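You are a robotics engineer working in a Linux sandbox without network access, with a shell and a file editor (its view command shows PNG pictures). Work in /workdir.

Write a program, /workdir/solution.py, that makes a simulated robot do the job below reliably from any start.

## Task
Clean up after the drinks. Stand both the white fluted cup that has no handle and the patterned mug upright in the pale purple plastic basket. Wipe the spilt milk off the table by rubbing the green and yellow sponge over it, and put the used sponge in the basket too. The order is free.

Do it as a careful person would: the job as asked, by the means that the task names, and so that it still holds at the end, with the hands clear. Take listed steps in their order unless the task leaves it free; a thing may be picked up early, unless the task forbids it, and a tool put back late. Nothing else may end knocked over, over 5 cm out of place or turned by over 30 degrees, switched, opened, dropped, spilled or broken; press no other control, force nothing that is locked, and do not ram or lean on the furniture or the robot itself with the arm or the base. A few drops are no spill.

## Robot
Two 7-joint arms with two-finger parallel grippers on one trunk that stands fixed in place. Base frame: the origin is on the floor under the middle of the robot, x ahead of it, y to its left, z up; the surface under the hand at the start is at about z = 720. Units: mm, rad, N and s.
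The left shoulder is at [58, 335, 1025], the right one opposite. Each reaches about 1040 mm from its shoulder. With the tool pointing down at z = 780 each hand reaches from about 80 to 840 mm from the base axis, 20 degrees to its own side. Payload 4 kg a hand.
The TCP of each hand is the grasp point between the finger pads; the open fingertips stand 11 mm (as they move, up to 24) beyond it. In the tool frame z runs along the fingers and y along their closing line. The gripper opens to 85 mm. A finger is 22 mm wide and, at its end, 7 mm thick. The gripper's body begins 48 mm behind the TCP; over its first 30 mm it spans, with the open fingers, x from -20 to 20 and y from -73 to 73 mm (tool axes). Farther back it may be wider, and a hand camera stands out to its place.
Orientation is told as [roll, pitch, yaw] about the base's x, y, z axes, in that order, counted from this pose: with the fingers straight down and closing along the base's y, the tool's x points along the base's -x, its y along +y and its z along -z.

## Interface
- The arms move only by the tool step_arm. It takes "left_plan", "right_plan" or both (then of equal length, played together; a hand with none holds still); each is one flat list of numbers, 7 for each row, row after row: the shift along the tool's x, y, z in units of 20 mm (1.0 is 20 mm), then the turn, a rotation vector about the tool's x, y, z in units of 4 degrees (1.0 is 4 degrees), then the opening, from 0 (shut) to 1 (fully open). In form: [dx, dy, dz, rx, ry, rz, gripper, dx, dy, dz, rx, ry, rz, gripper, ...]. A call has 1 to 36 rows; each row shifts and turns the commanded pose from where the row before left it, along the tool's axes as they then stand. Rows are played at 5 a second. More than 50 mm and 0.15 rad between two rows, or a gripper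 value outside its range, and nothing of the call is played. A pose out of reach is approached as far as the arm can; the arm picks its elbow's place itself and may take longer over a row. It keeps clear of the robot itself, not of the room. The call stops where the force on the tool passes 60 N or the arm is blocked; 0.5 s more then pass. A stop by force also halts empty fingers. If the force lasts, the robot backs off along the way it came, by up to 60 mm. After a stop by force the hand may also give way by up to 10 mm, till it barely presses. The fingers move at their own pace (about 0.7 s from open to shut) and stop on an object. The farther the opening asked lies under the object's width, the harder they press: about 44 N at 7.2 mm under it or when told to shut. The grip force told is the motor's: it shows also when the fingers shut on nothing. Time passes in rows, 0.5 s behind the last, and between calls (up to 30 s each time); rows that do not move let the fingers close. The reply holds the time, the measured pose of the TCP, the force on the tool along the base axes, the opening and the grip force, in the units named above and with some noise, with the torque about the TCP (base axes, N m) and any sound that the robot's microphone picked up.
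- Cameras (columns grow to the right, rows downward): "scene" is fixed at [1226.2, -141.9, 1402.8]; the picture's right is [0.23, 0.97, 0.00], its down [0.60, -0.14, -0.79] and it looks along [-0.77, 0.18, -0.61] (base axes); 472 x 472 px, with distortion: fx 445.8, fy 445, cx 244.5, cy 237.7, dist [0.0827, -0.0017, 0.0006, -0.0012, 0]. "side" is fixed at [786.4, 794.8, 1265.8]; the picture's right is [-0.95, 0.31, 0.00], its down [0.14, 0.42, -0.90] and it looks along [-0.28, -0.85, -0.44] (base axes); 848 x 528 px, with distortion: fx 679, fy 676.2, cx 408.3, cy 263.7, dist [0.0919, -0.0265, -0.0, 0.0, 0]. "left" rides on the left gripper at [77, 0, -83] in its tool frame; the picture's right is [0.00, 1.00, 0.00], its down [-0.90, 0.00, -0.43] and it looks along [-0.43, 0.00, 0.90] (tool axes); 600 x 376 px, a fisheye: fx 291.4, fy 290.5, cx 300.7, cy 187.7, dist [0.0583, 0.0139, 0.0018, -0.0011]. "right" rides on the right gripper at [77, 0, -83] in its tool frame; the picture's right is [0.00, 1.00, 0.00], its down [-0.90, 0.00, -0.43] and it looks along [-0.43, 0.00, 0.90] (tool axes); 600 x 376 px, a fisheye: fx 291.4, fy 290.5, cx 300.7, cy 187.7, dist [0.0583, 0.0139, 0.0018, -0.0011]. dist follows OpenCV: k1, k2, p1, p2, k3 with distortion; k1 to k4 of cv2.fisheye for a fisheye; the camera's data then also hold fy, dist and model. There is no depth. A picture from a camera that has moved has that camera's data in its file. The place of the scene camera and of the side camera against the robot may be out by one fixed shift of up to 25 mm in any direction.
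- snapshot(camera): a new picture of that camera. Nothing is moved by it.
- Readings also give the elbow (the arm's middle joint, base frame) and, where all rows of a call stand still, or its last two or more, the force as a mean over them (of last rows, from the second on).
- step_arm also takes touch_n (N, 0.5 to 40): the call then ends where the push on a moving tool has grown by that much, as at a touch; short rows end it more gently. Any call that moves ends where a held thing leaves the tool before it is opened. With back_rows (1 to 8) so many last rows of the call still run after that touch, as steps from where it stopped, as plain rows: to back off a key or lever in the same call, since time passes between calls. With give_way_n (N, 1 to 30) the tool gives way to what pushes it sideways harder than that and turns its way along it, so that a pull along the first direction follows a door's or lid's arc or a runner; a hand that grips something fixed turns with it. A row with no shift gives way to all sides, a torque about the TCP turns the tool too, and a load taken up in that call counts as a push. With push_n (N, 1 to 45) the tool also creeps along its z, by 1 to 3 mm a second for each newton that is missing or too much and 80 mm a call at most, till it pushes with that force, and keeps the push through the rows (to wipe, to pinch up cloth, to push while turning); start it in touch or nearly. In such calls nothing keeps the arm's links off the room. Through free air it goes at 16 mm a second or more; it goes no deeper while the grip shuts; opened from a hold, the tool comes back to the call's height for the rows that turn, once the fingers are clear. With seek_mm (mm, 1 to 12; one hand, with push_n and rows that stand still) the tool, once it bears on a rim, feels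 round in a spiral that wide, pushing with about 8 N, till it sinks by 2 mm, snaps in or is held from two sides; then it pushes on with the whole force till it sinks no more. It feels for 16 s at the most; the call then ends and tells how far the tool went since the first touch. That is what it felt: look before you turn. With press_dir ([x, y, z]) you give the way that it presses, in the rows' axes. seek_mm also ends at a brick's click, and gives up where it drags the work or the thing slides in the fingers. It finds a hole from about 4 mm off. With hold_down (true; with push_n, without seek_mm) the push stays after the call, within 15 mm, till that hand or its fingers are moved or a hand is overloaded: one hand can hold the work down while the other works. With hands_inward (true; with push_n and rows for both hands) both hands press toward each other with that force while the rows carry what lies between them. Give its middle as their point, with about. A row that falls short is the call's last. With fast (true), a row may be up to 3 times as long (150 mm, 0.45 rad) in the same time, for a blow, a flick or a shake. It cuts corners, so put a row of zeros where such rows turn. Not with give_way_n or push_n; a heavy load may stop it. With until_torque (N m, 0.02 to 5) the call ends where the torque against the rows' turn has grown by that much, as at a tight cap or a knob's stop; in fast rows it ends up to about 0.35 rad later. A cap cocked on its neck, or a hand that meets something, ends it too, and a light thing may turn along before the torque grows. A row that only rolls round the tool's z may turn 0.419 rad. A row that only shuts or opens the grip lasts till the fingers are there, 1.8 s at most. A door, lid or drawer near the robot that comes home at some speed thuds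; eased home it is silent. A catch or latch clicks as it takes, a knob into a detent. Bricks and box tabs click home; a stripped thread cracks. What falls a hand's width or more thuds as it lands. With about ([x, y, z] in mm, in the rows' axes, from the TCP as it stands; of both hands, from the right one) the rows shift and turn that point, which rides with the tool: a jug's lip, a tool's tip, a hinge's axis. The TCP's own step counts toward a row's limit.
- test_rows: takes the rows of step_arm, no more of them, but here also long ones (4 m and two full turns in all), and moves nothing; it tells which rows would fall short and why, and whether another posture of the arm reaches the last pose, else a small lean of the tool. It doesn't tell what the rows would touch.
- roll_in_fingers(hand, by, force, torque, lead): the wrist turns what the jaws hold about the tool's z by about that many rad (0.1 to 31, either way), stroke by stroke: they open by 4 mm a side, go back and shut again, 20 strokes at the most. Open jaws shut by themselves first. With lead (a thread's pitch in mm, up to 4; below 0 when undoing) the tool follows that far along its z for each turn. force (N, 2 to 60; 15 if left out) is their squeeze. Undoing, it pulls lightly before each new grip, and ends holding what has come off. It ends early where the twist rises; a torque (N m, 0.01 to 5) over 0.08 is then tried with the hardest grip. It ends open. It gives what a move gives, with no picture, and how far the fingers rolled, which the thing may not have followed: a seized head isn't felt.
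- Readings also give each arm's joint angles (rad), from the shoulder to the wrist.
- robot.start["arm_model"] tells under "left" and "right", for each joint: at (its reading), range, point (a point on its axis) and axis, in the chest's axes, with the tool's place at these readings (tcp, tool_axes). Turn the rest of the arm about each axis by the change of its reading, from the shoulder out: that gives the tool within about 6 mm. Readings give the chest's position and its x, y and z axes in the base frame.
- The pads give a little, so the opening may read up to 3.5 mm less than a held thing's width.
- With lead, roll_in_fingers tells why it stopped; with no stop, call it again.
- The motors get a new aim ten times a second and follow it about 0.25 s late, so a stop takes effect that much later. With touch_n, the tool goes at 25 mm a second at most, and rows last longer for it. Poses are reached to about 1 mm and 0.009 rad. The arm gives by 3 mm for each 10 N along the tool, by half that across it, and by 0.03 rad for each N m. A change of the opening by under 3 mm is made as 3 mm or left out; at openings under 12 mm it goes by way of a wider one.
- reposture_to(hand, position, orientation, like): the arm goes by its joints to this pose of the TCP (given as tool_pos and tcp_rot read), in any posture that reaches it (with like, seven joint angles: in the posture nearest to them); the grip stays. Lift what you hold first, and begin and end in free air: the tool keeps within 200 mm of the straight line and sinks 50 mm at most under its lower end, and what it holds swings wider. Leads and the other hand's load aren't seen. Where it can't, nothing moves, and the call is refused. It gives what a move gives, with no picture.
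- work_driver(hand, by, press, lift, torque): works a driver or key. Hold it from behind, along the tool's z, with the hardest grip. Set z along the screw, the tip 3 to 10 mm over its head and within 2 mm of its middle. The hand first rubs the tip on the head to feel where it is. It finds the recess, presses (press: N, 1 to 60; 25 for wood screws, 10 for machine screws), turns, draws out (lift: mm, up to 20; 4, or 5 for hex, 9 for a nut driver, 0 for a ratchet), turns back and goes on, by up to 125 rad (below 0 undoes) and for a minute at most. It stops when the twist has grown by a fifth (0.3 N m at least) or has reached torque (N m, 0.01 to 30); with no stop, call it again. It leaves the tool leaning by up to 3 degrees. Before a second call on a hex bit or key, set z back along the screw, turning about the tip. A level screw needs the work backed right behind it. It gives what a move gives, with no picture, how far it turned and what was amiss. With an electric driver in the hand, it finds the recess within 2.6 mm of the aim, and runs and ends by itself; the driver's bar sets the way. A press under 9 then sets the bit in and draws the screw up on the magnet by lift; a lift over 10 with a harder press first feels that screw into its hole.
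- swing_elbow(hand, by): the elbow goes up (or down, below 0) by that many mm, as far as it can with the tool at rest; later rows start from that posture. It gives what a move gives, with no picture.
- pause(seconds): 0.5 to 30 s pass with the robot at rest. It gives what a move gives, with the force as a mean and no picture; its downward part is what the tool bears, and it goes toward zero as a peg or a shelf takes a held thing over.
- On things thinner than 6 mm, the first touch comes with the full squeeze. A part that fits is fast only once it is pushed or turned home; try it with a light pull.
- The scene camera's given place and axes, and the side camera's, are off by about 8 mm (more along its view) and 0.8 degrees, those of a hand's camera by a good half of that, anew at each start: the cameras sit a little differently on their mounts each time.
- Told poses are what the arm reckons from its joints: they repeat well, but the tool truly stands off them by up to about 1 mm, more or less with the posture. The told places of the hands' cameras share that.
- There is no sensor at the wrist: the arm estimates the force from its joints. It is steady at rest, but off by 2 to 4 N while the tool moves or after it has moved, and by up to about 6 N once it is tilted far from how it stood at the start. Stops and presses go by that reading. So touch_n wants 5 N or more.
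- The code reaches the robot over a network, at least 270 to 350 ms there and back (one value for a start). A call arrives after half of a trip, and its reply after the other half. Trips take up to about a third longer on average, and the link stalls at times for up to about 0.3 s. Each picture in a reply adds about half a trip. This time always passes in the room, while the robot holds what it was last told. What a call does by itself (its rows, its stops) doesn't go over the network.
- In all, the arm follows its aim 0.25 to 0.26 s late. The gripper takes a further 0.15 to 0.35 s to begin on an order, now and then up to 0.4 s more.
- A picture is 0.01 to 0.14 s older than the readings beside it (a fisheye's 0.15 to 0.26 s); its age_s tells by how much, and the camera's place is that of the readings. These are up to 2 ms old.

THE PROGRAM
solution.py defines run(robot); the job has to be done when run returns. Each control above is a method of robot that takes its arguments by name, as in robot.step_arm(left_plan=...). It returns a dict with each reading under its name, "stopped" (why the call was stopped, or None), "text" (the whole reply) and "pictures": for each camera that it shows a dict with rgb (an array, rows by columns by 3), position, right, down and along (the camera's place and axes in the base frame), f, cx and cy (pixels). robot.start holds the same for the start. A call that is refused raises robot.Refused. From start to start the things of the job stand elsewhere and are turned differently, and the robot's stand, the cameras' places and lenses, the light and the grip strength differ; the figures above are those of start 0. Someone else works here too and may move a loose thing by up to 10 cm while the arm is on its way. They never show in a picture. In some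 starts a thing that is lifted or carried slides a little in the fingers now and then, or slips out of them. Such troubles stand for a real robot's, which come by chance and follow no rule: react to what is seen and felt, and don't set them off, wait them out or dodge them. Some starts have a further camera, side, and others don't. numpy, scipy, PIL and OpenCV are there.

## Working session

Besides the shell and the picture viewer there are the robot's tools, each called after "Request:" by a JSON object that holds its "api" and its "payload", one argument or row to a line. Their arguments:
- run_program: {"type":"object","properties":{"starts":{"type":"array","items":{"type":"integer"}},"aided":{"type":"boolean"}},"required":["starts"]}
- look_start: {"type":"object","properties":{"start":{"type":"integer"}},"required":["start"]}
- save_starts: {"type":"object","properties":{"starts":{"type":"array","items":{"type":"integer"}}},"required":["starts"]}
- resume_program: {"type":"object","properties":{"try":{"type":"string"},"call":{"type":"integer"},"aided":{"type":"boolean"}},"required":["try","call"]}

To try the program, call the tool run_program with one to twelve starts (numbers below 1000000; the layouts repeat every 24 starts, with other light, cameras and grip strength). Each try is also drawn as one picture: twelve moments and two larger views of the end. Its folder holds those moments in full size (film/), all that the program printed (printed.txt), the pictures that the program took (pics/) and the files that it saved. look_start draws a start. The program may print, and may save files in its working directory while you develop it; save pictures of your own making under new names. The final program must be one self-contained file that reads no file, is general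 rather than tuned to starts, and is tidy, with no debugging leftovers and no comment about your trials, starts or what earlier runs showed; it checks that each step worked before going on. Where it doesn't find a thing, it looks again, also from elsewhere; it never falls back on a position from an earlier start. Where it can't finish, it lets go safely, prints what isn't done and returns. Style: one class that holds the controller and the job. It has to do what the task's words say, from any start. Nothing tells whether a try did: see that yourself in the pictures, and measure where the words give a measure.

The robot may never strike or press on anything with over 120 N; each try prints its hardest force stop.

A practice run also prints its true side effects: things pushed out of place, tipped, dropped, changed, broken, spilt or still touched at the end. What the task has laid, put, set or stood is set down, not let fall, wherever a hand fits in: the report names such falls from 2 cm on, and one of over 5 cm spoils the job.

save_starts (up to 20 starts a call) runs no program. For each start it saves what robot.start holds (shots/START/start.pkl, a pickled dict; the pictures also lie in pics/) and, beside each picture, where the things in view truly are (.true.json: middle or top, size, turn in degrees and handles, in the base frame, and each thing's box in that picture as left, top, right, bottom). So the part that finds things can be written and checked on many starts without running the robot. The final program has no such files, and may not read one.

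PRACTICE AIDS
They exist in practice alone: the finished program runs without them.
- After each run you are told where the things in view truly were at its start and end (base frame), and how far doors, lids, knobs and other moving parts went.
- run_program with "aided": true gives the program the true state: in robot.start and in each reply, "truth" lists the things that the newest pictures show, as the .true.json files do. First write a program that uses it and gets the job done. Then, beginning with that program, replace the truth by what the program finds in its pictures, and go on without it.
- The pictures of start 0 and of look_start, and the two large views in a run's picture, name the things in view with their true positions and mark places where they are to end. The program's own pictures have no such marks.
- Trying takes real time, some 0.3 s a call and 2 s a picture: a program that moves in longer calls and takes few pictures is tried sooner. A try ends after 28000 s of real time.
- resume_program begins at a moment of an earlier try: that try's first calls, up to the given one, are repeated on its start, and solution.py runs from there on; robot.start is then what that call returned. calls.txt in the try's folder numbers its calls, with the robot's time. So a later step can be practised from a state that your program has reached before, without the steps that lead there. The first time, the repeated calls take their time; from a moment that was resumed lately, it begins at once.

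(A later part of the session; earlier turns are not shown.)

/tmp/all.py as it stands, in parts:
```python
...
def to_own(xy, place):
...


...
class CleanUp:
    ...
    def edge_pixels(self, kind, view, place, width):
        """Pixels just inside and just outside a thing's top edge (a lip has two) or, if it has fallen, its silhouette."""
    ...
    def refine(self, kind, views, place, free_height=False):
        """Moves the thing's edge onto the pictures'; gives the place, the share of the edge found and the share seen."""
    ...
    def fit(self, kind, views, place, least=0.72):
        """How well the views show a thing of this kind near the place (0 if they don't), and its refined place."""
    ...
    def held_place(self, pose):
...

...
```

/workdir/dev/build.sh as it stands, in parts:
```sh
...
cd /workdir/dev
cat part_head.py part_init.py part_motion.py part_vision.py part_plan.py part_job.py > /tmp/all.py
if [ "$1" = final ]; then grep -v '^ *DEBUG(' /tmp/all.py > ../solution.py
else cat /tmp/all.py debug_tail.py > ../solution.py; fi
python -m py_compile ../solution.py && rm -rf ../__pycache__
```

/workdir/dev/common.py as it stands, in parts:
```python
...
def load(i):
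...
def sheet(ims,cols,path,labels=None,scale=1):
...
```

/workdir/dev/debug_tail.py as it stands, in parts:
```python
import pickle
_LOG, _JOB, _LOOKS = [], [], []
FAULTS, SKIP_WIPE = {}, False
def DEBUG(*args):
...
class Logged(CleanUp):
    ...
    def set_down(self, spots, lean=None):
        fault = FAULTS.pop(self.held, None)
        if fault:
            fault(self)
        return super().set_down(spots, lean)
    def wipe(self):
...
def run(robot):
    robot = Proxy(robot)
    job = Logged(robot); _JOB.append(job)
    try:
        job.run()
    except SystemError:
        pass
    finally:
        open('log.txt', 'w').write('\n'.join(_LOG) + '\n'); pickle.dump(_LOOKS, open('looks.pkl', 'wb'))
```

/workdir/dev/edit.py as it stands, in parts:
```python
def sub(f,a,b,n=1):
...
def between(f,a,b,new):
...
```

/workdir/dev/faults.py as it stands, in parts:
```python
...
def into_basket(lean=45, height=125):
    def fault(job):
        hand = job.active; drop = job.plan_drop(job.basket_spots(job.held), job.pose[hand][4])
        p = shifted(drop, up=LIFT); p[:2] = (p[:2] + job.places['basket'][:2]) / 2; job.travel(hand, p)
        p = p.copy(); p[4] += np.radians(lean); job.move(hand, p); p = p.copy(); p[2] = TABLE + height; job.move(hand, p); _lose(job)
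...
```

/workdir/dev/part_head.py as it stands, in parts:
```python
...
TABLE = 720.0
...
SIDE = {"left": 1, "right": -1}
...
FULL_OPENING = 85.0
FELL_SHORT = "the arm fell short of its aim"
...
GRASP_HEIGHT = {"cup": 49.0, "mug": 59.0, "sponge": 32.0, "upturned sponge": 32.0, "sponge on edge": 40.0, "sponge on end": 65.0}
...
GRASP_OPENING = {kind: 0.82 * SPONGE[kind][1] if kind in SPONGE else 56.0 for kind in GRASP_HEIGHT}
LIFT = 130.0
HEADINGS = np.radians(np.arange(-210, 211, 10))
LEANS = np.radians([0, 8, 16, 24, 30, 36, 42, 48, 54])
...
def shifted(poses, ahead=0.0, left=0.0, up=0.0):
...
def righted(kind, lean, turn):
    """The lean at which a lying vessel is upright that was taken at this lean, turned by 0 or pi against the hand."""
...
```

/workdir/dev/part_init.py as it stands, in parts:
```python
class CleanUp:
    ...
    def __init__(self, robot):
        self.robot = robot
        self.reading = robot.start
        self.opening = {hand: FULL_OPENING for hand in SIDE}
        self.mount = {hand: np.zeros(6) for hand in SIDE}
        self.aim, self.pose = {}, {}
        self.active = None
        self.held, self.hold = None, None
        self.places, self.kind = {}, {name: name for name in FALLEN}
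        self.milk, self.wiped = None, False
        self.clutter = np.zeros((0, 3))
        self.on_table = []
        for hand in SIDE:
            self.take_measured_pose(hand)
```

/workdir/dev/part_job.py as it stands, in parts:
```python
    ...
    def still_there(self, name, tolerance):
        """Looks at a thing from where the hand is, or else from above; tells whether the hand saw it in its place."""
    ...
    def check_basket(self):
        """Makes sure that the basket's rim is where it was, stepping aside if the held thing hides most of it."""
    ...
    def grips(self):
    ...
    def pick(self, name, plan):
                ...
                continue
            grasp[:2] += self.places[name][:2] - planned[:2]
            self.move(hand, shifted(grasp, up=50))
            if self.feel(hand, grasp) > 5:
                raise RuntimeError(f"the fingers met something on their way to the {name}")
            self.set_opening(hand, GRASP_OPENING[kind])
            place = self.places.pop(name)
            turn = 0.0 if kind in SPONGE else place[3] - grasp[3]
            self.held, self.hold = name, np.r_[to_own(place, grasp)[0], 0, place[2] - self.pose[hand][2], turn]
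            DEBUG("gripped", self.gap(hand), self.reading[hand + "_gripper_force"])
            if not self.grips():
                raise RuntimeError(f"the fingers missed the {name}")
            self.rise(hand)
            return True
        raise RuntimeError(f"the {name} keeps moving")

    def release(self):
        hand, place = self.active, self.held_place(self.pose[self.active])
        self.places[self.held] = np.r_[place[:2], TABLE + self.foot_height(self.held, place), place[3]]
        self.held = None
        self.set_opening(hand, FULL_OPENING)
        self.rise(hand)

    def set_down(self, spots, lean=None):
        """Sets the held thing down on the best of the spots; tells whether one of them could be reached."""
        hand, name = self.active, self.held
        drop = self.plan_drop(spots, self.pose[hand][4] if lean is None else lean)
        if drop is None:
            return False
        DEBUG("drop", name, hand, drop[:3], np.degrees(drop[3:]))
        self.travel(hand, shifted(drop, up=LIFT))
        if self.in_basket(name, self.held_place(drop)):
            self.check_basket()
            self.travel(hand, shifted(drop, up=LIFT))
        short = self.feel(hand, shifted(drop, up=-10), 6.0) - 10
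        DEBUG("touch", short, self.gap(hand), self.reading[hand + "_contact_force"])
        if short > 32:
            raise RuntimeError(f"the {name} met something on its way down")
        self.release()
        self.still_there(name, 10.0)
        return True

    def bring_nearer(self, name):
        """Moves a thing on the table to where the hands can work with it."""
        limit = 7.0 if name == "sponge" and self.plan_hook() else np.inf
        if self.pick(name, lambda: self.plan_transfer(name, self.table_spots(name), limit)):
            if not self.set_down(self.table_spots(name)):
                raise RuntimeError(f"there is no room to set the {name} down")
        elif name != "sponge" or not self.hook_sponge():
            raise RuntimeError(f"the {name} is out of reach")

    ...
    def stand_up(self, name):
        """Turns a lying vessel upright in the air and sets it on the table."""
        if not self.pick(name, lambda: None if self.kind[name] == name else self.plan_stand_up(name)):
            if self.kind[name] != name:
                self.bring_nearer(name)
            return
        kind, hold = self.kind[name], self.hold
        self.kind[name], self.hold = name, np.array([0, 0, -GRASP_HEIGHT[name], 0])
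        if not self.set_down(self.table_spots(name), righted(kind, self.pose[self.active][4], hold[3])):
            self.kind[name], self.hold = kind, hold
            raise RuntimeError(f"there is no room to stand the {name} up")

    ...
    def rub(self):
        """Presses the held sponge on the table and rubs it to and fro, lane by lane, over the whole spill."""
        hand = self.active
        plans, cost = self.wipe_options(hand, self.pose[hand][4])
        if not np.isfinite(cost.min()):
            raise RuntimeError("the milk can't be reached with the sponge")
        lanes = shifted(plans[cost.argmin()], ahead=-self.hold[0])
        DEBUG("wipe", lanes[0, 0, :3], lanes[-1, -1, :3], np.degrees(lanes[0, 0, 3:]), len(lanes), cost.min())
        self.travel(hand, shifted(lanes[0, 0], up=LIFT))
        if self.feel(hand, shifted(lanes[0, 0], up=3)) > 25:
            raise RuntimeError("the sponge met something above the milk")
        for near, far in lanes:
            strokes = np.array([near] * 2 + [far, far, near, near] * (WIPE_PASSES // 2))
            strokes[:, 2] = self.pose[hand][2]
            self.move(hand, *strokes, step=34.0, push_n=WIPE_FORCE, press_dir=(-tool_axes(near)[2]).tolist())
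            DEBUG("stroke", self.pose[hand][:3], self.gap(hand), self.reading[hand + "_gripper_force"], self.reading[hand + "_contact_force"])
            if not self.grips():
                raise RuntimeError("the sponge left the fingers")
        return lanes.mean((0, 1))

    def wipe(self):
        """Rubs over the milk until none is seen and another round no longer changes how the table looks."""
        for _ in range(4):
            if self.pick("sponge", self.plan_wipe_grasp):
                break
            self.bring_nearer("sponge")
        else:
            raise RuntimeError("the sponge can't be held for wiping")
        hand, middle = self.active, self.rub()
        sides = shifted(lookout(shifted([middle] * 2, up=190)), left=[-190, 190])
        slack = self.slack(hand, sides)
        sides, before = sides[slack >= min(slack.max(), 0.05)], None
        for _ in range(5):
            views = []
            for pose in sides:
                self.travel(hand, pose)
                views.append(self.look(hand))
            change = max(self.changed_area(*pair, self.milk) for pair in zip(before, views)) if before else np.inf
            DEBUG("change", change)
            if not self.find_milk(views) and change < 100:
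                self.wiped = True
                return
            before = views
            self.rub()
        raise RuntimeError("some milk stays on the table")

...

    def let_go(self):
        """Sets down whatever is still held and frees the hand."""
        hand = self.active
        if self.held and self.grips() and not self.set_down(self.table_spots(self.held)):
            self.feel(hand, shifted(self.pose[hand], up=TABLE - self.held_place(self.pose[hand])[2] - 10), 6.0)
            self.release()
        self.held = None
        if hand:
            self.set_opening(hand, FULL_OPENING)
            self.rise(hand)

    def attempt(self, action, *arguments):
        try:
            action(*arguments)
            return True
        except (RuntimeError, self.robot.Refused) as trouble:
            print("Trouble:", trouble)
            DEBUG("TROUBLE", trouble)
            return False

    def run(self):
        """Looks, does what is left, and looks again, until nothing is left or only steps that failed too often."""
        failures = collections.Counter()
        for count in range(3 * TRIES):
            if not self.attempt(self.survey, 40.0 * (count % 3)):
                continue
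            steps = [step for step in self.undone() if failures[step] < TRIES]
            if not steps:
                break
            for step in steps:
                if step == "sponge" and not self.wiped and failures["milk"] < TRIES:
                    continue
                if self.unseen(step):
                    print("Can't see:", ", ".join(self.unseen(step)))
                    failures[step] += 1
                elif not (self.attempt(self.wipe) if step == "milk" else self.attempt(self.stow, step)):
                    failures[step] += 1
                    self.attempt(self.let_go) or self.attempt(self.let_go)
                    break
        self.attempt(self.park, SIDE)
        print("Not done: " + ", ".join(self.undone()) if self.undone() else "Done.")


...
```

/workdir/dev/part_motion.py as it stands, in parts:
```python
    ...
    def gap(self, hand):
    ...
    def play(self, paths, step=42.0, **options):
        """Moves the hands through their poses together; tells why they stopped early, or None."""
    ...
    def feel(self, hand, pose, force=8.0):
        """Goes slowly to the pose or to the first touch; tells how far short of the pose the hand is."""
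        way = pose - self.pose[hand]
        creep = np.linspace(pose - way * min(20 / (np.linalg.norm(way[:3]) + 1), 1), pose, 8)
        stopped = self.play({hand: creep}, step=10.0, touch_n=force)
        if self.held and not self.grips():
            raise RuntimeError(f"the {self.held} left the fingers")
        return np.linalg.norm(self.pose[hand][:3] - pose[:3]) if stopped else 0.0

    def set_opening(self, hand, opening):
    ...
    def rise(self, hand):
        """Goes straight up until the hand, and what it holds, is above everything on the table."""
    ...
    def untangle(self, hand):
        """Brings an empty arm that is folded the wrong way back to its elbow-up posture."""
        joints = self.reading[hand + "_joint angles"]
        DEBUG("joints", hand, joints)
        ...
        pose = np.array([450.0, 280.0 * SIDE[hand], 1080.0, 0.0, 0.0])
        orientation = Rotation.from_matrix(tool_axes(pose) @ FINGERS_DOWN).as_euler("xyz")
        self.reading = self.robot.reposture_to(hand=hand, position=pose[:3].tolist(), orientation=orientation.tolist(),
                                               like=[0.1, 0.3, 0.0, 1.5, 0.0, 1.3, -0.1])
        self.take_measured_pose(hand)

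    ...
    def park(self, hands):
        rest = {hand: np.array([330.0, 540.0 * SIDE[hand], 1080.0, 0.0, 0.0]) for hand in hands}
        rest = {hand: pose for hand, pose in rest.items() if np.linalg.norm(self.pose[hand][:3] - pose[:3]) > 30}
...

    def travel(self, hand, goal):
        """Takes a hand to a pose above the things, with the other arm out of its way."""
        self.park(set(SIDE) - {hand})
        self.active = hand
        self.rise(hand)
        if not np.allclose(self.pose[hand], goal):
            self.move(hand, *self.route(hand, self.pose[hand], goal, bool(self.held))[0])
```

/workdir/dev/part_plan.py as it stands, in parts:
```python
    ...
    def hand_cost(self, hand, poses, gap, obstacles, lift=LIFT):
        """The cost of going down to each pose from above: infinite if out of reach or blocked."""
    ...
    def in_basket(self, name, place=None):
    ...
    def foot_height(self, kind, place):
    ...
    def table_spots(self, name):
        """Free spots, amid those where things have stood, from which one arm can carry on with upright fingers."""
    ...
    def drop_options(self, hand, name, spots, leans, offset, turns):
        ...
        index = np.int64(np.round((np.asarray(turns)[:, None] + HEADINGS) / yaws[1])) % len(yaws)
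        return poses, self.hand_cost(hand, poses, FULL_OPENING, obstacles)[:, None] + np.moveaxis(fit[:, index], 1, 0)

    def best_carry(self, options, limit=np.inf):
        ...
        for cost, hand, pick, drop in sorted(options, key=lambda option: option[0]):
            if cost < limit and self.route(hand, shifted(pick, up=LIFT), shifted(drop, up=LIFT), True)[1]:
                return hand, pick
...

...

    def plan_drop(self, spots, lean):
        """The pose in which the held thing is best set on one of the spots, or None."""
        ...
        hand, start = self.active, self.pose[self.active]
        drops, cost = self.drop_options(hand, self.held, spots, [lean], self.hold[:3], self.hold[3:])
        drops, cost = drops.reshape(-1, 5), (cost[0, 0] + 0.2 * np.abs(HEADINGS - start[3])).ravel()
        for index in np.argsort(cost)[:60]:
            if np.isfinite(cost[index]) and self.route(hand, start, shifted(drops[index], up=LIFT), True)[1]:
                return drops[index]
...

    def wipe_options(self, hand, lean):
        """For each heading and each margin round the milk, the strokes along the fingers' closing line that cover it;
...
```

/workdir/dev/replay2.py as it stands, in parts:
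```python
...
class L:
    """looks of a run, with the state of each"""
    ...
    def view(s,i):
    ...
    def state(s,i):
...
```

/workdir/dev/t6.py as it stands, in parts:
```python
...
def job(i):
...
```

View /workdir/runs/023_start48/film.png

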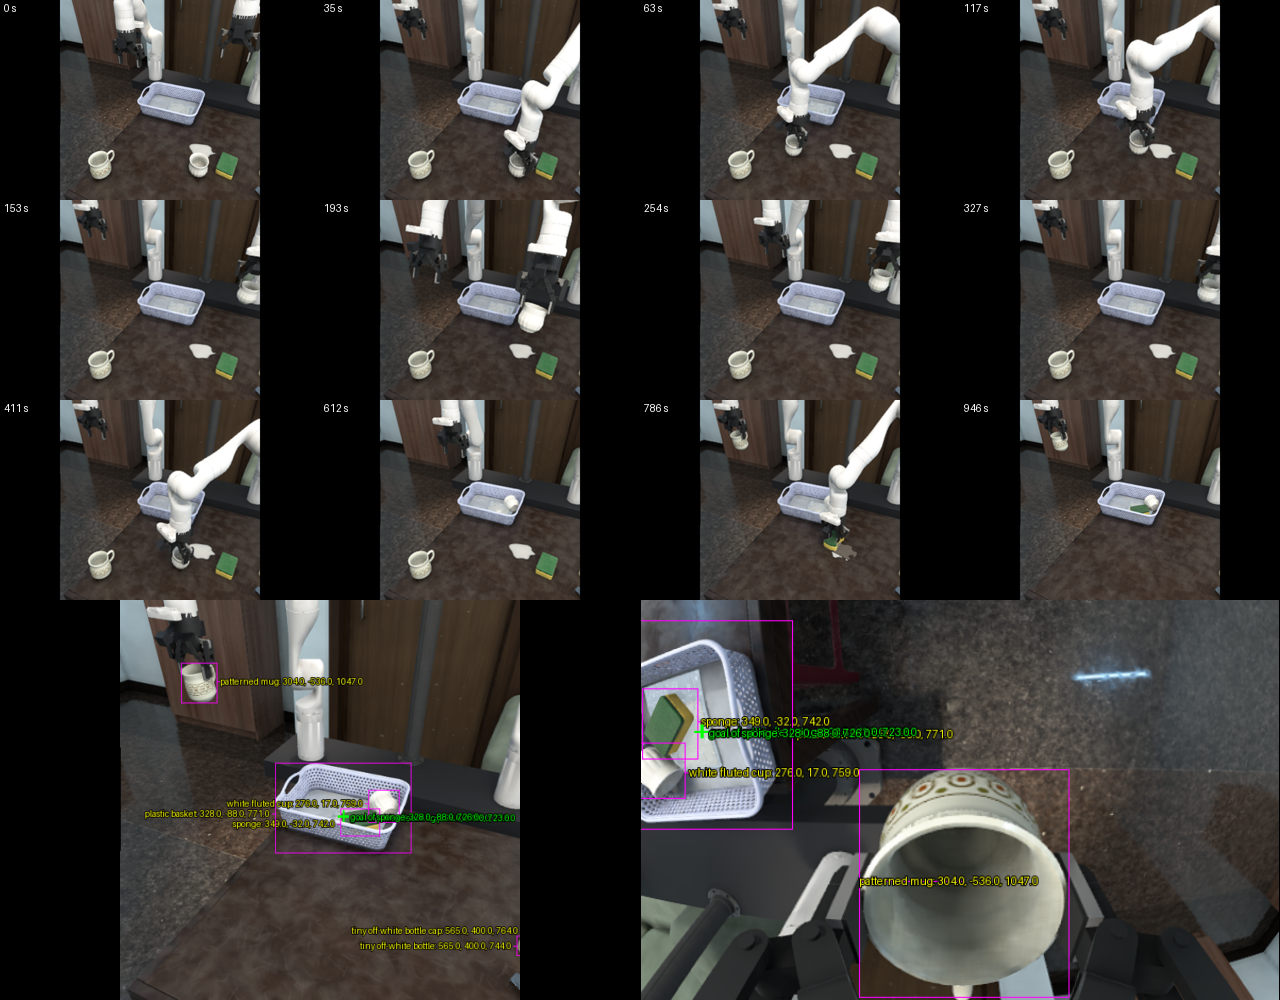

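```bash
cd /workdir/dev; grep -h " joints " ../runs/023_start48/log.txt | cut -c1-80; echo; for r in ../runs/023_* ../runs/009_*; do echo $(basename $r) $(grep " joints " $r/log.txt | tail -2 | cut -d' ' -f3- | tr -d ',') "|" $(grep -E " (touch|gripped) " $r/log.txt | head -6 | awk '{print $2=="touch" ? $3 : "g"$4}'); done; python - <<'E'
import pickle
s=pickle.load(open('/workdir/shots/0/start.pkl','rb'))
for j in s['arm_model']['right']['joints'] if 'joints' in s['arm_model']['right'] else s['arm_model']['right'].items(): print(j)
E
```

```text
  0.0 joints left [-0.52, 0.39, -1.31, 1.41, 0.38, 1.62, 2.39]
  0.0 joints right [-0.42, 0.55, -1.11, 1.41, 0.49, 1.48, 2.47]
 65.1 joints left [0.43, 0.97, -0.34, 0.84, 0.3, 1.24, -0.16]
 65.1 joints right [-0.5, 0.07, 0.17, 1.67, -0.01, 1.4, 0.68]
125.1 joints left [0.25, 1.04, -0.4, 0.69, 0.34, 1.46, 0.03]
125.1 joints right [-0.19, 0.07, 0.52, 1.69, -0.04, 1.39, 0.72]
183.7 joints left [0.24, 1.03, -0.44, 0.71, 0.38, 1.45, 0.0]
183.7 joints right [0.1, 0.08, 0.83, 1.7, -0.06, 1.39, 0.75]
242.3 joints left [0.24, 1.04, -0.45, 0.7, 0.39, 1.47, -0.0]
242.3 joints right [0.46, 0.11, 1.27, 1.71, -0.11, 1.39, 0.84]
300.5 joints left [0.22, 1.04, -0.48, 0.7, 0.41, 1.46, -0.01]
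300.5 joints right [0.53, 0.18, 1.42, 1.7, -0.18, 1.42, 0.91]
356.4 joints left [0.22, 1.04, -0.51, 0.7, 0.44, 1.47, -0.02]
356.4 joints right [0.54, 0.18, 1.43, 1.7, -0.18, 1.42, 0.92]
412.5 joints left [0.21, 1.05, -0.55, 0.7, 0.47, 1.47, -0.03]
412.5 joints right [1.31, -0.16, 1.85, 1.7, 0.16, 1.4, 0.52]
471.0 joints left [0.2, 1.06, -0.58, 0.7, 0.5, 1.48, -0.04]
471.0 joints right [1.79, -0.08, 2.45, 1.69, 0.05, 1.39, 0.66]
536.4 joints left [0.21, 1.05, -0.55, 0.7, 0.48, 1.47, -0.04]
536.4 joints right [1.86, -0.07, 2.54, 1.7, 0.04, 1.39, 0.67]
575.9 joints left [0.46, 0.61, -0.63, 1.39, 0.36, 1.27, -0.76]
575.9 joints right [1.91, -0.08, 2.6, 1.69, 0.04, 1.39, 0.68]
637.2 joints left [-0.82, 0.08, -0.17, 1.66, 0.02, 1.4, 0.65]
637.2 joints right [3.05, -0.93, 1.63, 1.97, 1.24, 1.61, -2.53]
708.2 joints left [0.79, 0.53, -0.5, 1.62, 0.55, 0.89, -0.99]
708.2 joints right [-0.21, 0.07, 0.49, 1.68, -0.03, 1.4, 0.7]
899.7 joints left [0.7, 0.57, -0.3, 1.68, 0.2, 0.93, -0.2]
899.7 joints right [0.19, 0.08, 0.93, 1.7, -0.06, 1.4, 0.75]

023_start40 left [1.03 0.54 0.18 1.72 0.05 0.86 -1.26] right [-0.23 0.07 0.47 1.68 -0.04 1.39 0.71] | g31.0 4.33 g31.2 5.81 g10.9 7.8
023_start41 left [0.73 0.92 0.44 1.1 0.06 1.01 -1.21] right [-0.14 0.07 0.57 1.69 -0.04 1.39 0.72] | g23.4 0.53 g22.1 0.23 g11.8 5.33
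023_start42 left [0.95 0.5 0.18 1.78 -0.12 0.87 -1.42] right [1.73 -0.08 2.38 1.68 0.06 1.4 0.64] | g36.9 -0.06 g37.1 1.36 g36.8 1.43
023_start43 left [1.06 0.73 0.17 1.34 -0.11 1.08 -1.04] right [1.32 -0.58 1.32 1.7 0.57 1.61 -0.04] | g21.8 2.28 g22.0 2.07 g21.7 -0.45
023_start44 left [0.03 0.69 -0.9 1.87 0.2 0.69 1.18] right [1.3 -0.52 1.39 1.7 0.51 1.55 0.05] | g40.7 0.47 g41.0 -0.06 g12.4 5.04
023_start45 left [0.05 0.89 -0.15 1.06 0.0 0.94 0.39] right [-0.11 0.07 0.6 1.69 -0.04 1.4 0.72] | g42.8 0.79 g42.4 1.15 g12.7 1.62
023_start46 left [1.01 0.92 0.34 0.97 -0.14 1.24 -1.28] right [-1.12 0.1 -0.51 1.65 0.05 1.4 0.61] | g44.3 1.13 g44.4 4.71 g12.1 4.66
023_start47 left [0.13 1.14 0.02 0.51 0.02 1.22 -0.12] right [0.03 0.07 0.76 1.69 -0.05 1.4 0.74] | g25.6 6.85 g25.8 -0.19 g12.4 9.5
023_start48 left [0.7 0.57 -0.3 1.68 0.2 0.93 -0.2] right [0.19 0.08 0.93 1.7 -0.06 1.4 0.75] | g25.1 34.5 34.4 34.0 34.9 34.8
023_start49 left [1.53 0.69 0.75 1.71 -0.18 0.63 -0.84] right [-0.18 0.07 0.53 1.68 -0.04 1.4 0.71] | g44.2 1.82 g43.7 1.06 g10.5 2.5
023_start50 left [0.96 1.01 0.35 0.77 -0.3 1.4 -2.11] right [-0.25 0.08 0.45 1.68 -0.04 1.4 0.72] | g21.0 0.16 g20.7 2.11 g12.4 6.74
023_start51 left [1.05 0.78 0.02 1.22 -0.02 1.14 -1.04] right [1.26 -0.26 1.66 1.69 0.27 1.44 0.37] | g31.7 -0.38 g31.8 1.52 g11.6 2.18
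009_start10 left [0.59 0.71 -0.57 1.56 0.2 0.79 0.78] right [-1.56 0.19 -1.07 1.64 0.17 1.41 0.47] | g31.3 2.43 g31.1 0.11 g12.7 8.5
009_start11 left [0.75 0.81 -0.53 1.29 0.41 1.15 0.96] right [0.24 0.1 0.99 1.7 -0.07 1.39 0.77] | g35.8 0.2 g35.8 13.2 g12.9 1.51
009_start13 left [0.78 0.7 -0.21 1.41 0.16 1.05 -0.32] right [-0.21 0.08 0.5 1.69 -0.04 1.39 0.72] | g32.2 0.27 g31.5 -0.88 g12.2 5.95
009_start14 left [0.76 0.84 -0.04 1.13 0.02 1.04 0.07] right [1.25 -0.26 1.66 1.7 0.27 1.43 0.37] | g39.2 1.12 g39.8 1.81 g11.1 2.65
009_start15 left [1.6 0.89 0.65 1.24 -0.09 1.24 -1.8] right [-0.53 0.08 0.16 1.68 -0.02 1.4 0.69] | g24.4 -0.13 g24.4 8.4 g12.3 5.41
009_start16 left [1.02 0.54 0.18 1.72 0.05 0.84 -1.25] right [-0.23 0.07 0.48 1.68 -0.03 1.4 0.7] | g41.6 1.11 g42.1 5.33 g11.9 2.8
009_start20 left [0.04 0.7 -0.91 1.86 0.22 0.7 1.14] right [1.32 -0.54 1.4 1.69 0.52 1.56 0.04] | g39.2 0.61 g38.7 6.67 g13.2 0.48
009_start21 left [0.05 0.9 -0.15 1.04 0.01 0.96 0.39] right [-0.3 0.08 0.39 1.68 -0.03 1.4 0.7] | g30.1 0.26 g29.9 0.63 g12.8 6.44
009_start22 left [0.96 0.91 0.22 0.99 -0.05 1.23 -1.33] right [-0.04 0.08 0.68 1.68 -0.05 1.4 0.73] | g40.6 2.02 g40.7 g41.7 0.78 g41.0
009_start5 left [0.26 0.19 -0.08 1.44 0.01 1.51 -0.34] right [0.65 0.18 0.39 1.46 -0.08 1.5 -0.26] | g24.7 -0.01 g24.8 g11.3 0.85
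009_start6 left [1.26 0.78 0.37 1.26 -0.28 1.15 -2.09] right [-0.69 0.09 -0.04 1.66 0.01 1.4 0.66] | g36.7 0.36 g37.1 3.45 g12.6 11.3
009_start9 left [1.23 0.97 0.56 0.96 -0.19 1.3 -1.54] right [-0.95 0.1 -0.32 1.66 0.03 1.39 0.63] | g38.5 -0.34 g38.8 5.21 g13.1 6.36
('at', [-0.21729, 0.49306, -0.80058, 1.39923, 0.35203, 1.39626, 2.55795])
('range', [[-3.05433, 3.05433], [-2.19911, 2.19911], [-3.05433, 3.05433], [0.03491, 2.53073], [-3.05433, 3.05433], [-2.04204, 2.04204], [-3.05433, 3.05433]])
('point', [[60.0, -330.0, -128.4], [58.8, -335.3, 0.0], [154.7, -362.9, 185.3], [249.0, -379.2, 372.8], [417.2, -260.9, 338.6], [504.2, -203.2, 320.1], [504.0, -203.1, 152.7]])
('axis', [[0.0, 0.0, 1.0], [0.2156, 0.9765, 0.0], [-0.4623, 0.1021, -0.8809], [-0.4672, 0.8162, 0.3398], [-0.8215, -0.5428, 0.1744], [-0.5513, 0.8343, 0.0002], [0.0007, 0.0002, 1.0]])
('slides', [False, False, False, False, False, False, False])
('tcp', [503.9, -203.1, 10.6])
('tool_axes', [[-1.0, -0.0001, 0.0007], [-0.0001, 1.0, -0.0002], [-0.0007, -0.0002, -1.0]])
```

```bash
cd /workdir/dev; cat > t24.py <<'E'
from replay2 import *
import glob,os,re
ims=[];lab=[]
for run in sorted(os.path.basename(p) for p in glob.glob('/workdir/runs/023_*')+glob.glob('/workdir/runs/009_*')):
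    r=L(run); log=[l.split() for l in open(f'/workdir/runs/{run}/log.txt')]
    touches=[(float(l[0]),float(l[2])) for l in log if l[1]=='touch']; out=[]; last=None
    for i,l in enumerate(r.looks):
        if l['held'] in ('cup','mug') and l['hand']==l['active'] and l['time']<200 and l['kind'][l['held']]==l['held']:
            j=r.state(i); j.held,j.hold=l['held'],l['hold']; v=r.view(i); p=j.held_place(l['pose'])
            t=next((x for x in touches if x[0]>l['time']),(0,np.nan))
            if t==last: continue
            last=t
            fits=[j.refine(j.held,[v],p-[0,0,d,0],True) for d in (0,8,16,24,32,40)]
            q,f,s=max(fits,key=lambda x:x[1])
            o=to_own(q,np.r_[p[:3],l['pose'][3]])
            out.append('%s touch %.0f: %.0f (%.0f %.0f) f%.2f s%.2f |'%(j.held,t[1],p[2]-q[2],*o,f,s))
            if abs(t[1])>6 or f<0.7:
                im=v['rgb'].copy()
                for px in j.edge_pixels(j.held,v,q,0)[0]: cv2.circle(im,(int(px[0]),int(px[1])),1,(255,0,0),-1)
                ims.append(im[100:,140:460]); lab.append(run+' %.0f'%t[1])
    print(run,*out)
sheet(ims[:16],4,'a.png',lab[:16],0.9)
E
python t24.py
```

```text
009_start10 cup touch 2: 3 (-1 -3) f0.90 s0.16 | mug touch 0: 25 (2 -1) f0.93 s0.24 |
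009_start11 cup touch 0: -1 (0 -1) f0.90 s0.16 | mug touch 13: 1 (3 -2) f0.88 s0.13 |
009_start13 cup touch 0: 10 (-5 -1) f0.90 s0.17 | mug touch -1: 16 (-4 -1) f0.92 s0.21 |
009_start14 cup touch 1: 16 (-8 -2) f0.90 s0.17 | mug touch 2: -0 (0 -1) f0.91 s0.18 |
009_start15 cup touch -0: 17 (0 -1) f0.89 s0.18 | mug touch 8: 6 (-4 -1) f0.89 s0.15 |
009_start16 cup touch 1: 16 (-6 -1) f0.92 s0.20 | mug touch 5: 20 (-1 -2) f0.94 s0.29 |
009_start20 cup touch 1: 7 (-1 -1) f0.91 s0.18 | mug touch 7: 7 (0 -1) f0.94 s0.28 |
009_start21 cup touch 0: 35 (-1 -0) f0.94 s0.28 | mug touch 1: 21 (-2 -1) f0.94 s0.26 |
009_start22 cup touch 2: 2 (-1 -1) f0.88 s0.13 | mug touch 5: 20 (-7 -0) f0.91 s0.18 |
009_start5 cup touch -0: 8 (-1 -1) f0.91 s0.19 |
009_start6 cup touch 0: 3 (-1 -2) f0.90 s0.16 | mug touch 3: -0 (-1 0) f0.89 s0.14 |
009_start9 cup touch -0: 12 (-6 -0) f0.89 s0.15 | mug touch 5: 5 (-2 -3) f0.93 s0.22 |
023_start40 cup touch 4: 13 (-5 -2) f0.91 s0.19 | mug touch 6: 16 (2 -2) f0.94 s0.26 |
023_start41 cup touch 1: 9 (-2 -3) f0.93 s0.25 | mug touch 0: 0 (-2 -0) f0.89 s0.15 |
023_start42 cup touch -0: 2 (-0 -1) f0.89 s0.15 | mug touch 1: 1 (-1 -0) f0.88 s0.13 |
023_start43 cup touch 2: -4 (0 -1) f0.88 s0.12 | mug touch -0: -2 (1 -0) f0.89 s0.14 |
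023_start44 cup touch 0: 10 (-5 0) f0.91 s0.19 | mug touch -0: 26 (-3 -1) f0.93 s0.24 |
023_start45 cup touch 1: 32 (-2 -1) f0.94 s0.27 | mug touch 1: 22 (-2 -2) f0.94 s0.26 |
023_start46 cup touch 1: 18 (-7 -1) f0.91 s0.19 | mug touch 5: 22 (-0 -2) f0.94 s0.26 |
023_start47 cup touch 7: 33 (2 -1) f0.94 s0.27 | mug touch -0: -2 (-0 0) f0.88 s0.13 |
023_start48 cup touch 34: 7 (7 -0) f0.87 s0.26 | cup touch 35: 11 (3 -1) f0.92 s0.23 | cup touch 35: 19 (-4 1) f0.92 s0.21 | cup touch 35: 22 (-9 3) f0.92 s0.21 |
023_start49 cup touch 2: 3 (-2 -0) f0.88 s0.13 | mug touch 1: 41 (-2 -1) f0.90 s0.28 |
023_start50 cup touch 0: 1 (-1 -2) f0.88 s0.13 | mug touch 2: -1 (2 -2) f0.89 s0.14 |
023_start51 cup touch -0: 0 (1 -1) f0.90 s0.16 | mug touch 2: 13 (-5 1) f0.93 s0.22 |
```

View /workdir/dev/a.png

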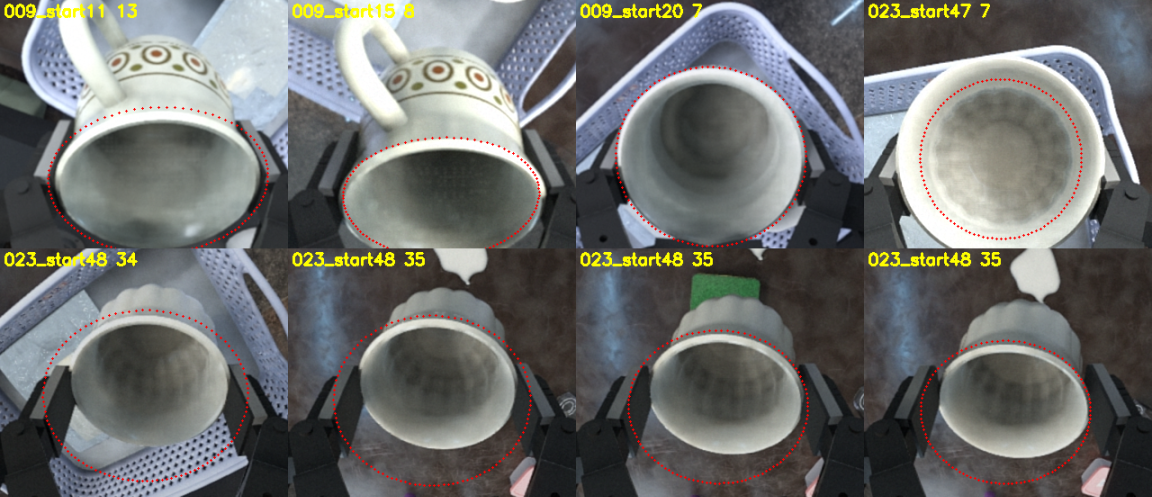

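```bash
cd /workdir/dev; mkdir -p bak1; cp part_*.py debug_tail.py bak1/; python - <<'E'
from edit import *
sub('part_head.py','LIFT = 130.0\n','LIFT, CARRY = 130.0, 150.0  # over where a thing is taken, and over where it is set down\nMOST_SLIDE = 48.0  # so far a thing can slide in the fingers and still be held\n')
sub('part_init.py','''        self.held, self.hold = None, None
''','''        self.held = None
        self.hold = None  # the held thing's foot (ahead, left, up) and turn against the hand, and the lean that it needs
''')
f='part_motion.py'
between(f,'''        creep = np.linspace''','''        return np.linalg.norm(self.pose[hand][:3] - pose[:3]) if stopped''','''        creep = np.linspace(pose - way * min(28 / (np.linalg.norm(way[:3]) + 1), 1), pose, 11)
        stopped = self.play({hand: creep}, step=10.0, touch_n=force)
        if stopped == FELL_SHORT:
            raise RuntimeError(stopped)
        if self.held and not self.grips():
            raise RuntimeError(f"the {self.held} left the fingers")
''')
between(f,'''        """Brings an empty arm''','''        orientation = ''','''        """Brings an arm that has folded the wrong way back to its elbow-up posture."""
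        joints = self.reading[hand + "_joint angles"]
        DEBUG("joints", hand, joints)
        if max(abs(joints[0]), abs(joints[4])) < 2.2 and abs(joints[2]) < 1.7 and min(joints[1], joints[5]) > 0:
            return
        DEBUG("untangle", hand, joints)
        self.play({hand: [shifted(self.pose[hand], up=max(1000 - self.pose[hand][2], 0))]})
        pose = np.array([520.0, 330.0 * SIDE[hand], 1060.0, 0.0, 0.0])
''')
sub(f,'like=[0.1, 0.3, 0.0, 1.5, 0.0, 1.3, -0.1]','like=[0.0, 0.4, 0.0, 1.4, 0.0, 1.35, 0.0]')
sub(f,'[330.0, 540.0 * SIDE[hand], 1080.0, 0.0, 0.0]','[460.0, 560.0 * SIDE[hand], 1040.0, 0.0, 0.0]')
sub(f,'''        self.active = hand
        self.rise(hand)
''','''        if hand != self.active:
            self.untangle(hand)
        self.active = hand
        self.rise(hand)
''')
f='part_plan.py'
sub(f,'''        return poses, self.hand_cost(hand, poses, FULL_OPENING, obstacles)[:, None] + np.moveaxis(fit[:, index], 1, 0)''','''        cost = self.hand_cost(hand, poses, FULL_OPENING, obstacles, lift=CARRY)
        return poses, cost[:, None] + np.moveaxis(fit[:, index], 1, 0)''')
sub(f,'shifted(pick, up=LIFT), shifted(drop, up=LIFT), True)','shifted(pick, up=LIFT), shifted(drop, up=CARRY), True)')
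sub(f,'def plan_drop(self, spots, lean):','def plan_drop(self, spots):')
sub(f,'spots, [lean], self.hold[:3], self.hold[3:])','spots, self.hold[4:], self.hold[:3], self.hold[3:4])')
sub(f,'shifted(drops[index], up=LIFT)','shifted(drops[index], up=CARRY)')
f='part_job.py'
sub(f,'place[2] - self.pose[hand][2], turn]','place[2] - self.pose[hand][2], turn, grasp[4]]')
sub(f,'''            self.held, self.hold = name, np.r_[''','''            self.held = name
            self.hold = np.r_[''')
between(f,'''    def release(self):''','''    def bring_nearer''','''    def lower_and_release(self, pose, most_early):
        """Lowers the held thing toward the pose in which it should stand, and opens the fingers once it does."""
        hand, name, beyond = self.active, self.held, 18.0
        short = self.feel(hand, shifted(pose, up=-beyond), 6.0)
        DEBUG("touch", short - beyond, self.gap(hand), self.reading[hand + "_contact_force"])
        place = self.held_place(self.pose[hand])
        if not 0 < short < beyond + most_early:
            self.clutter = np.r_[self.clutter, [place[:3]]]
            raise RuntimeError(f"the {name} found no footing where it was to stand")
        self.places[name] = np.r_[place[:2], TABLE + self.foot_height(name, place), place[3]]
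        self.held = None
        self.set_opening(hand, FULL_OPENING)
        self.rise(hand)

    def set_down(self, spots):
        """Sets the held thing down on the best of the spots; tells whether one of them could be reached."""
        hand, name, drop = self.active, self.held, self.plan_drop(spots)
        if drop is None:
            return False
        DEBUG("drop", name, hand, drop[:3], np.degrees(drop[3:]))
        self.travel(hand, shifted(drop, up=CARRY))
        if self.in_basket(name, self.held_place(drop)):
            self.check_basket()
            self.travel(hand, shifted(drop, up=CARRY))
        self.lower_and_release(drop, MOST_SLIDE)
        self.still_there(name, 10.0)
        return True

''')
between(f,'''        self.kind[name], self.hold = name, np.array''','''            self.kind[name], self.hold = kind, hold''','''        self.kind[name], self.hold = name, np.array([0, 0, -GRASP_HEIGHT[name], 0, righted(kind, hold[4], hold[3])])
        if not self.set_down(self.table_spots(name)):
''')
sub(f,'self.wipe_options(hand, self.pose[hand][4])','self.wipe_options(hand, self.hold[4])')
between(f,'''    def let_go(self):''','''    def attempt(''','''    def put_aside(self):
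        self.rise(self.active)
        self.untangle(self.active)
        self.set_down(self.table_spots(self.held))

    def let_go(self):
        """Frees the hand; what it still holds is set on a free spot of the table or, failing that, straight down."""
        hand = self.active
        for _ in range(3):
            if self.held and self.grips():
                self.attempt(self.put_aside)
        if self.held and self.grips():
            self.rise(hand)
            self.lower_and_release(shifted(self.pose[hand], up=TABLE - self.held_place(self.pose[hand])[2]), MOST_SLIDE)
        self.held = None
        if hand and self.opening[hand] < FULL_OPENING:
            self.set_opening(hand, FULL_OPENING)

''')
sub(f,'''            if not self.attempt(self.survey, 40.0 * (count % 3)):''','''            if not (self.attempt(self.let_go) and self.attempt(self.survey, 40.0 * (count % 3))):''')
sub(f,'''                    self.attempt(self.let_go) or self.attempt(self.let_go)
''','')
sub(f,'''        self.attempt(self.park, SIDE)''','''        self.attempt(self.let_go)
        self.attempt(self.park, SIDE)''')
sub('debug_tail.py','def set_down(self, spots, lean=None):','def set_down(self, spots):')
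sub('debug_tail.py','super().set_down(spots, lean)','super().set_down(spots)')
sub('debug_tail.py','''    def wipe(self):''','''    def play(self, paths, **options):
        stopped = super().play(paths, **options)
        for hand in paths:
            _JOINTS.append((self.reading['time'], hand, self.pose[hand].copy(), self.reading[hand + '_joint angles'], self.reading[hand + '_elbow'], stopped))
        return stopped
    def wipe(self):''')
sub('debug_tail.py','_LOG, _JOB, _LOOKS = [], [], []','_LOG, _JOB, _LOOKS, _JOINTS = [], [], [], []')
sub('debug_tail.py',"open('looks.pkl', 'wb'))","open('looks.pkl', 'wb')); pickle.dump(_JOINTS, open('joints.pkl', 'wb'))")
sub('faults.py',', job.pose[hand][4])',')')
E
./build.sh; cat t6.py; grep -n "release()" part_*.py
```

```text
import sys,time,pickle,os,types
from common import *
sys.path.insert(0,'/workdir'); sys.dont_write_bytecode=True
import solution as S
from solution import *
np.set_printoptions(suppress=True,linewidth=170,precision=1)
def job(i):
    j=CleanUp(types.SimpleNamespace(start=load(i))); T=truth(i)
    t=T['plastic basket']; j.places['basket']=np.r_[t['centre'][:2],720,wrap(np.radians(t['yaw']-90))]
    t=T['white fluted cup']; j.places['cup']=np.r_[t['centre'][:2],720,0.]
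    t=T['patterned mug']; a=np.radians(t['yaw']); j.places['mug']=np.r_[t['centre'][:2]-17.5*unit(a),720,a]
    t=T['sponge']; c=np.array(t['corners'])[:,:2]; e=max([c[1]-c[0],c[2]-c[1]],key=np.linalg.norm); j.places['sponge']=np.r_[t['centre'][:2],720,np.arctan2(e[1],e[0])]
    j.on_table=[j.places[n][:2] for n in('cup','mug','sponge')]
    for h in SIDE: j.pose[h]=np.array([430,200*SIDE[h],1110,0,0.])
    return j,T
def f(p): return '(%.0f %.0f h%.0f l%.0f)'%(*p[:2],*np.degrees(p[3:]))
def sim_pick(j,n,hand,g):
    j.active=hand; j.pose[hand]=shifted(g,up=LIFT); pl=j.places.pop(n); j.held=n; j.hold=np.r_[to_own(pl,g)[0],0,pl[2]-g[2],0 if n=='sponge' else pl[3]-g[3]]
def sim_drop(j,spots):
    d=j.plan_drop(spots,j.pose[j.active][4])
    if d is None: return 'NODROP'
    c=j.drop_options(j.active,j.held,spots,d[4:],j.hold[:3],j.hold[3:])[1].min()
    j.places[j.held]=j.held_place(d); j.held=None; j.pose[j.active]=shifted(d,up=LIFT); return f(d)+' c%.1f'%c
if __name__=='__main__':
  for i in map(int,sys.argv[1:]) if len(sys.argv)>1 else range(24):
    j,T=job(i); o=[]; t0=time.time()
    m=np.array([590,-47.]) if i in(8,17,21,23) else np.array([570,100.])
    G=plane(around(m,56),2,0).reshape(-1,3); j.milk=G[np.linalg.norm(G[:,:2]-m,axis=1)<54]; j.on_table+=list(j.milk[::20,:2])
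    for n in('cup','mug'):
        c=j.plan_transfer(n,j.basket_spots(n),9.)
        if c is None:
            c=j.plan_transfer(n,j.table_spots(n)); 
            if c is None: o.append(n+' NONE'); continue
            sim_pick(j,n,*c); o.append('RELAY '+c[0][0]+f(c[1])+sim_drop(j,j.table_spots(n))); c=j.plan_transfer(n,j.basket_spots(n))
            if c is None: o.append(n+' NONE'); continue
        sim_pick(j,n,*c); o.append(n+' '+c[0][0]+f(c[1])+sim_drop(j,j.basket_spots(n)))
    c=j.plan_wipe_grasp()
    if c is None:
        h=j.plan_hook(); c=j.plan_transfer('sponge',j.table_spots('sponge'),7. if h else np.inf)
        if c: sim_pick(j,'sponge',*c); o.append('FETCH '+c[0][0]+f(c[1])+sim_drop(j,j.table_spots('sponge')))
        elif h: o.append('HOOK '+h[0][0]+f(h[1])+f(h[2])); j.places['sponge'][:2]+=(h[2]-h[1])[:2]
        c=j.plan_wipe_grasp()
    if c: sim_pick(j,'sponge',*c); o.append('sp '+c[0][0]+f(c[1])+sim_drop(j,j.basket_spots('sponge')))
    else: o.append('sponge NONE')
    print(i,*o,'%.0fs'%(time.time()-t0),flush=True)
```

```bash
cd /workdir/dev; sed -i "s/0 if n=='sponge' else pl\[3\]-g\[3\]\]/0 if n=='sponge' else pl[3]-g[3],g[4]]/; s/j.plan_drop(spots,j.pose\[j.active\]\[4\])/j.plan_drop(spots)/; s/j.hold\[3:\])/j.hold[3:4])/" t6.py; (python t6.py 0 1 2 3 4 5 6 7 8 9 10 11 > /tmp/a.txt & python t6.py 12 13 14 15 16 17 18 19 20 21 22 23 > /tmp/b.txt; wait); cat /tmp/a.txt /tmp/b.txt | sed 's/([0-9-]* [0-9-]* h/(h/g'
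```

```text
0 cup l(h-30 l8)(h-30 l8) c0.3 RELAY r(h0 l24)(h0 l24) c0.7 mug r(h0 l8)(h150 l8) c1.1 sp l(h-5 l0)(h0 l0) c0.0 2s
1 cup l(h-30 l8)(h-30 l8) c0.4 mug l(h-40 l42)(h-150 l42) c2.9 sp l(h12 l24)(h30 l24) c0.8 2s
2 cup l(h-30 l0)(h-30 l0) c0.7 mug r(h20 l0)(h30 l0) c0.4 HOOK l(h-15 l36)(h-15 l16) sp l(h-106 l8)(h-110 l8) c0.1 2s
3 cup l(h60 l8)(h60 l8) c0.4 mug r(h60 l16)(h-60 l16) c0.4 FETCH r(h33 l36)(h10 l36) c1.6 sp l(h10 l0)(h0 l0) c0.0 3s
4 cup l(h80 l8)(h80 l8) c0.4 mug r(h20 l30)(h-50 l30) c2.3 sp l(h50 l16)(h50 l16) c0.3 3s
5 cup l(h-30 l16)(h-30 l16) c0.4 mug r(h20 l8)(h140 l8) c0.6 sp l(h5 l24)(h0 l24) c0.7 2s
6 cup l(h50 l8)(h50 l8) c0.4 mug r(h-100 l8)(h-60 l8) c0.3 sp l(h86 l0)(h40 l0) c0.0 2s
7 cup l(h80 l8)(h70 l8) c0.4 mug l(h-20 l16)(h-120 l16) c1.2 HOOK l(h-5 l42)(h-5 l16) sp l(h-96 l8)(h-100 l8) c0.1 2s
8 cup l(h-20 l30)(h-20 l30) c1.9 mug l(h50 l16)(h-10 l16) c0.8 sp l(h-93 l16)(h-30 l16) c0.4 2s
9 cup l(h-80 l8)(h-120 l8) c0.3 mug r(h-10 l24)(h130 l24) c2.8 sp l(h-1 l16)(h0 l16) c0.3 3s
10 cup l(h40 l8)(h40 l8) c0.4 mug r(h-10 l30)(h80 l30) c4.7 sp l(h-78 l16)(h-100 l16) c0.3 2s
11 cup l(h60 l8)(h20 l8) c0.2 mug r(h90 l0)(h20 l0) c0.4 HOOK l(h-30 l36)(h-30 l16) sp l(h61 l0)(h60 l0) c0.0 3s
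12 cup l(h20 l0)(h20 l0) c0.7 mug r(h0 l0)(h20 l0) c0.3 FETCH r(h44 l42)(h20 l42) c2.1 sp l(h20 l0)(h20 l0) c0.0 2s
13 cup l(h60 l8)(h60 l8) c0.3 mug r(h-10 l16)(h-60 l16) c0.4 FETCH l(h-26 l36)(h-60 l36) c1.6 sp l(h-60 l8)(h-70 l8) c0.1 2s
14 cup l(h-60 l8)(h-110 l8) c0.3 mug r(h30 l8)(h-90 l8) c0.7 FETCH l(h-36 l36)(h-50 l36) c1.6 sp l(h-50 l8)(h-50 l8) c0.1 2s
15 cup l(h60 l8)(h60 l8) c0.4 mug r(h50 l0)(h120 l0) c0.6 sp l(h-24 l24)(h40 l24) c0.8 2s
16 cup l(h-40 l8)(h-40 l8) c0.3 mug l(h-30 l16)(h-20 l16) c1.4 FETCH l(h-32 l36)(h-50 l36) c1.6 sp l(h-50 l0)(h-50 l0) c0.0 4s
17 cup l(h-40 l24)(h20 l24) c0.7 mug l(h-40 l0)(h20 l0) c0.3 FETCH l(h26 l0)(h30 l0) c0.0 sponge NONE 4s
18 cup l(h-30 l8)(h-30 l8) c0.3 RELAY r(h-10 l48)(h0 l48) c2.8 mug l(h-10 l0)(h-30 l0) c0.4 HOOK l(h0 l24)(h0 l16) sp l(h-92 l0)(h-90 l0) c0.0 3s
19 cup l(h50 l8)(h50 l8) c0.3 RELAY r(h30 l48)(h10 l48) c2.8 mug l(h10 l8)(h-60 l8) c0.4 FETCH r(h39 l48)(h20 l48) c2.8 sp l(h20 l0)(h10 l0) c0.0 2s
20 cup l(h-110 l8)(h-140 l8) c0.4 mug r(h30 l24)(h-30 l24) c1.2 sp l(h-56 l24)(h-120 l24) c0.7 2s
21 cup l(h30 l36)(h30 l36) c2.2 mug l(h30 l30)(h-40 l30) c6.4 sp l(h-117 l8)(h-60 l8) c0.1 1s
22 cup l(h-110 l8)(h-110 l8) c0.4 mug r(h20 l30)(h120 l30) c3.3 FETCH l(h-10 l36)(h-50 l36) c1.6 sp l(h-50 l0)(h-50 l0) c0.0 3s
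23 cup l(h-50 l36)(h-100 l36) c2.3 mug l(h10 l0)(h60 l0) c0.3 sp l(h-106 l24)(h-10 l24) c0.7 2s
```

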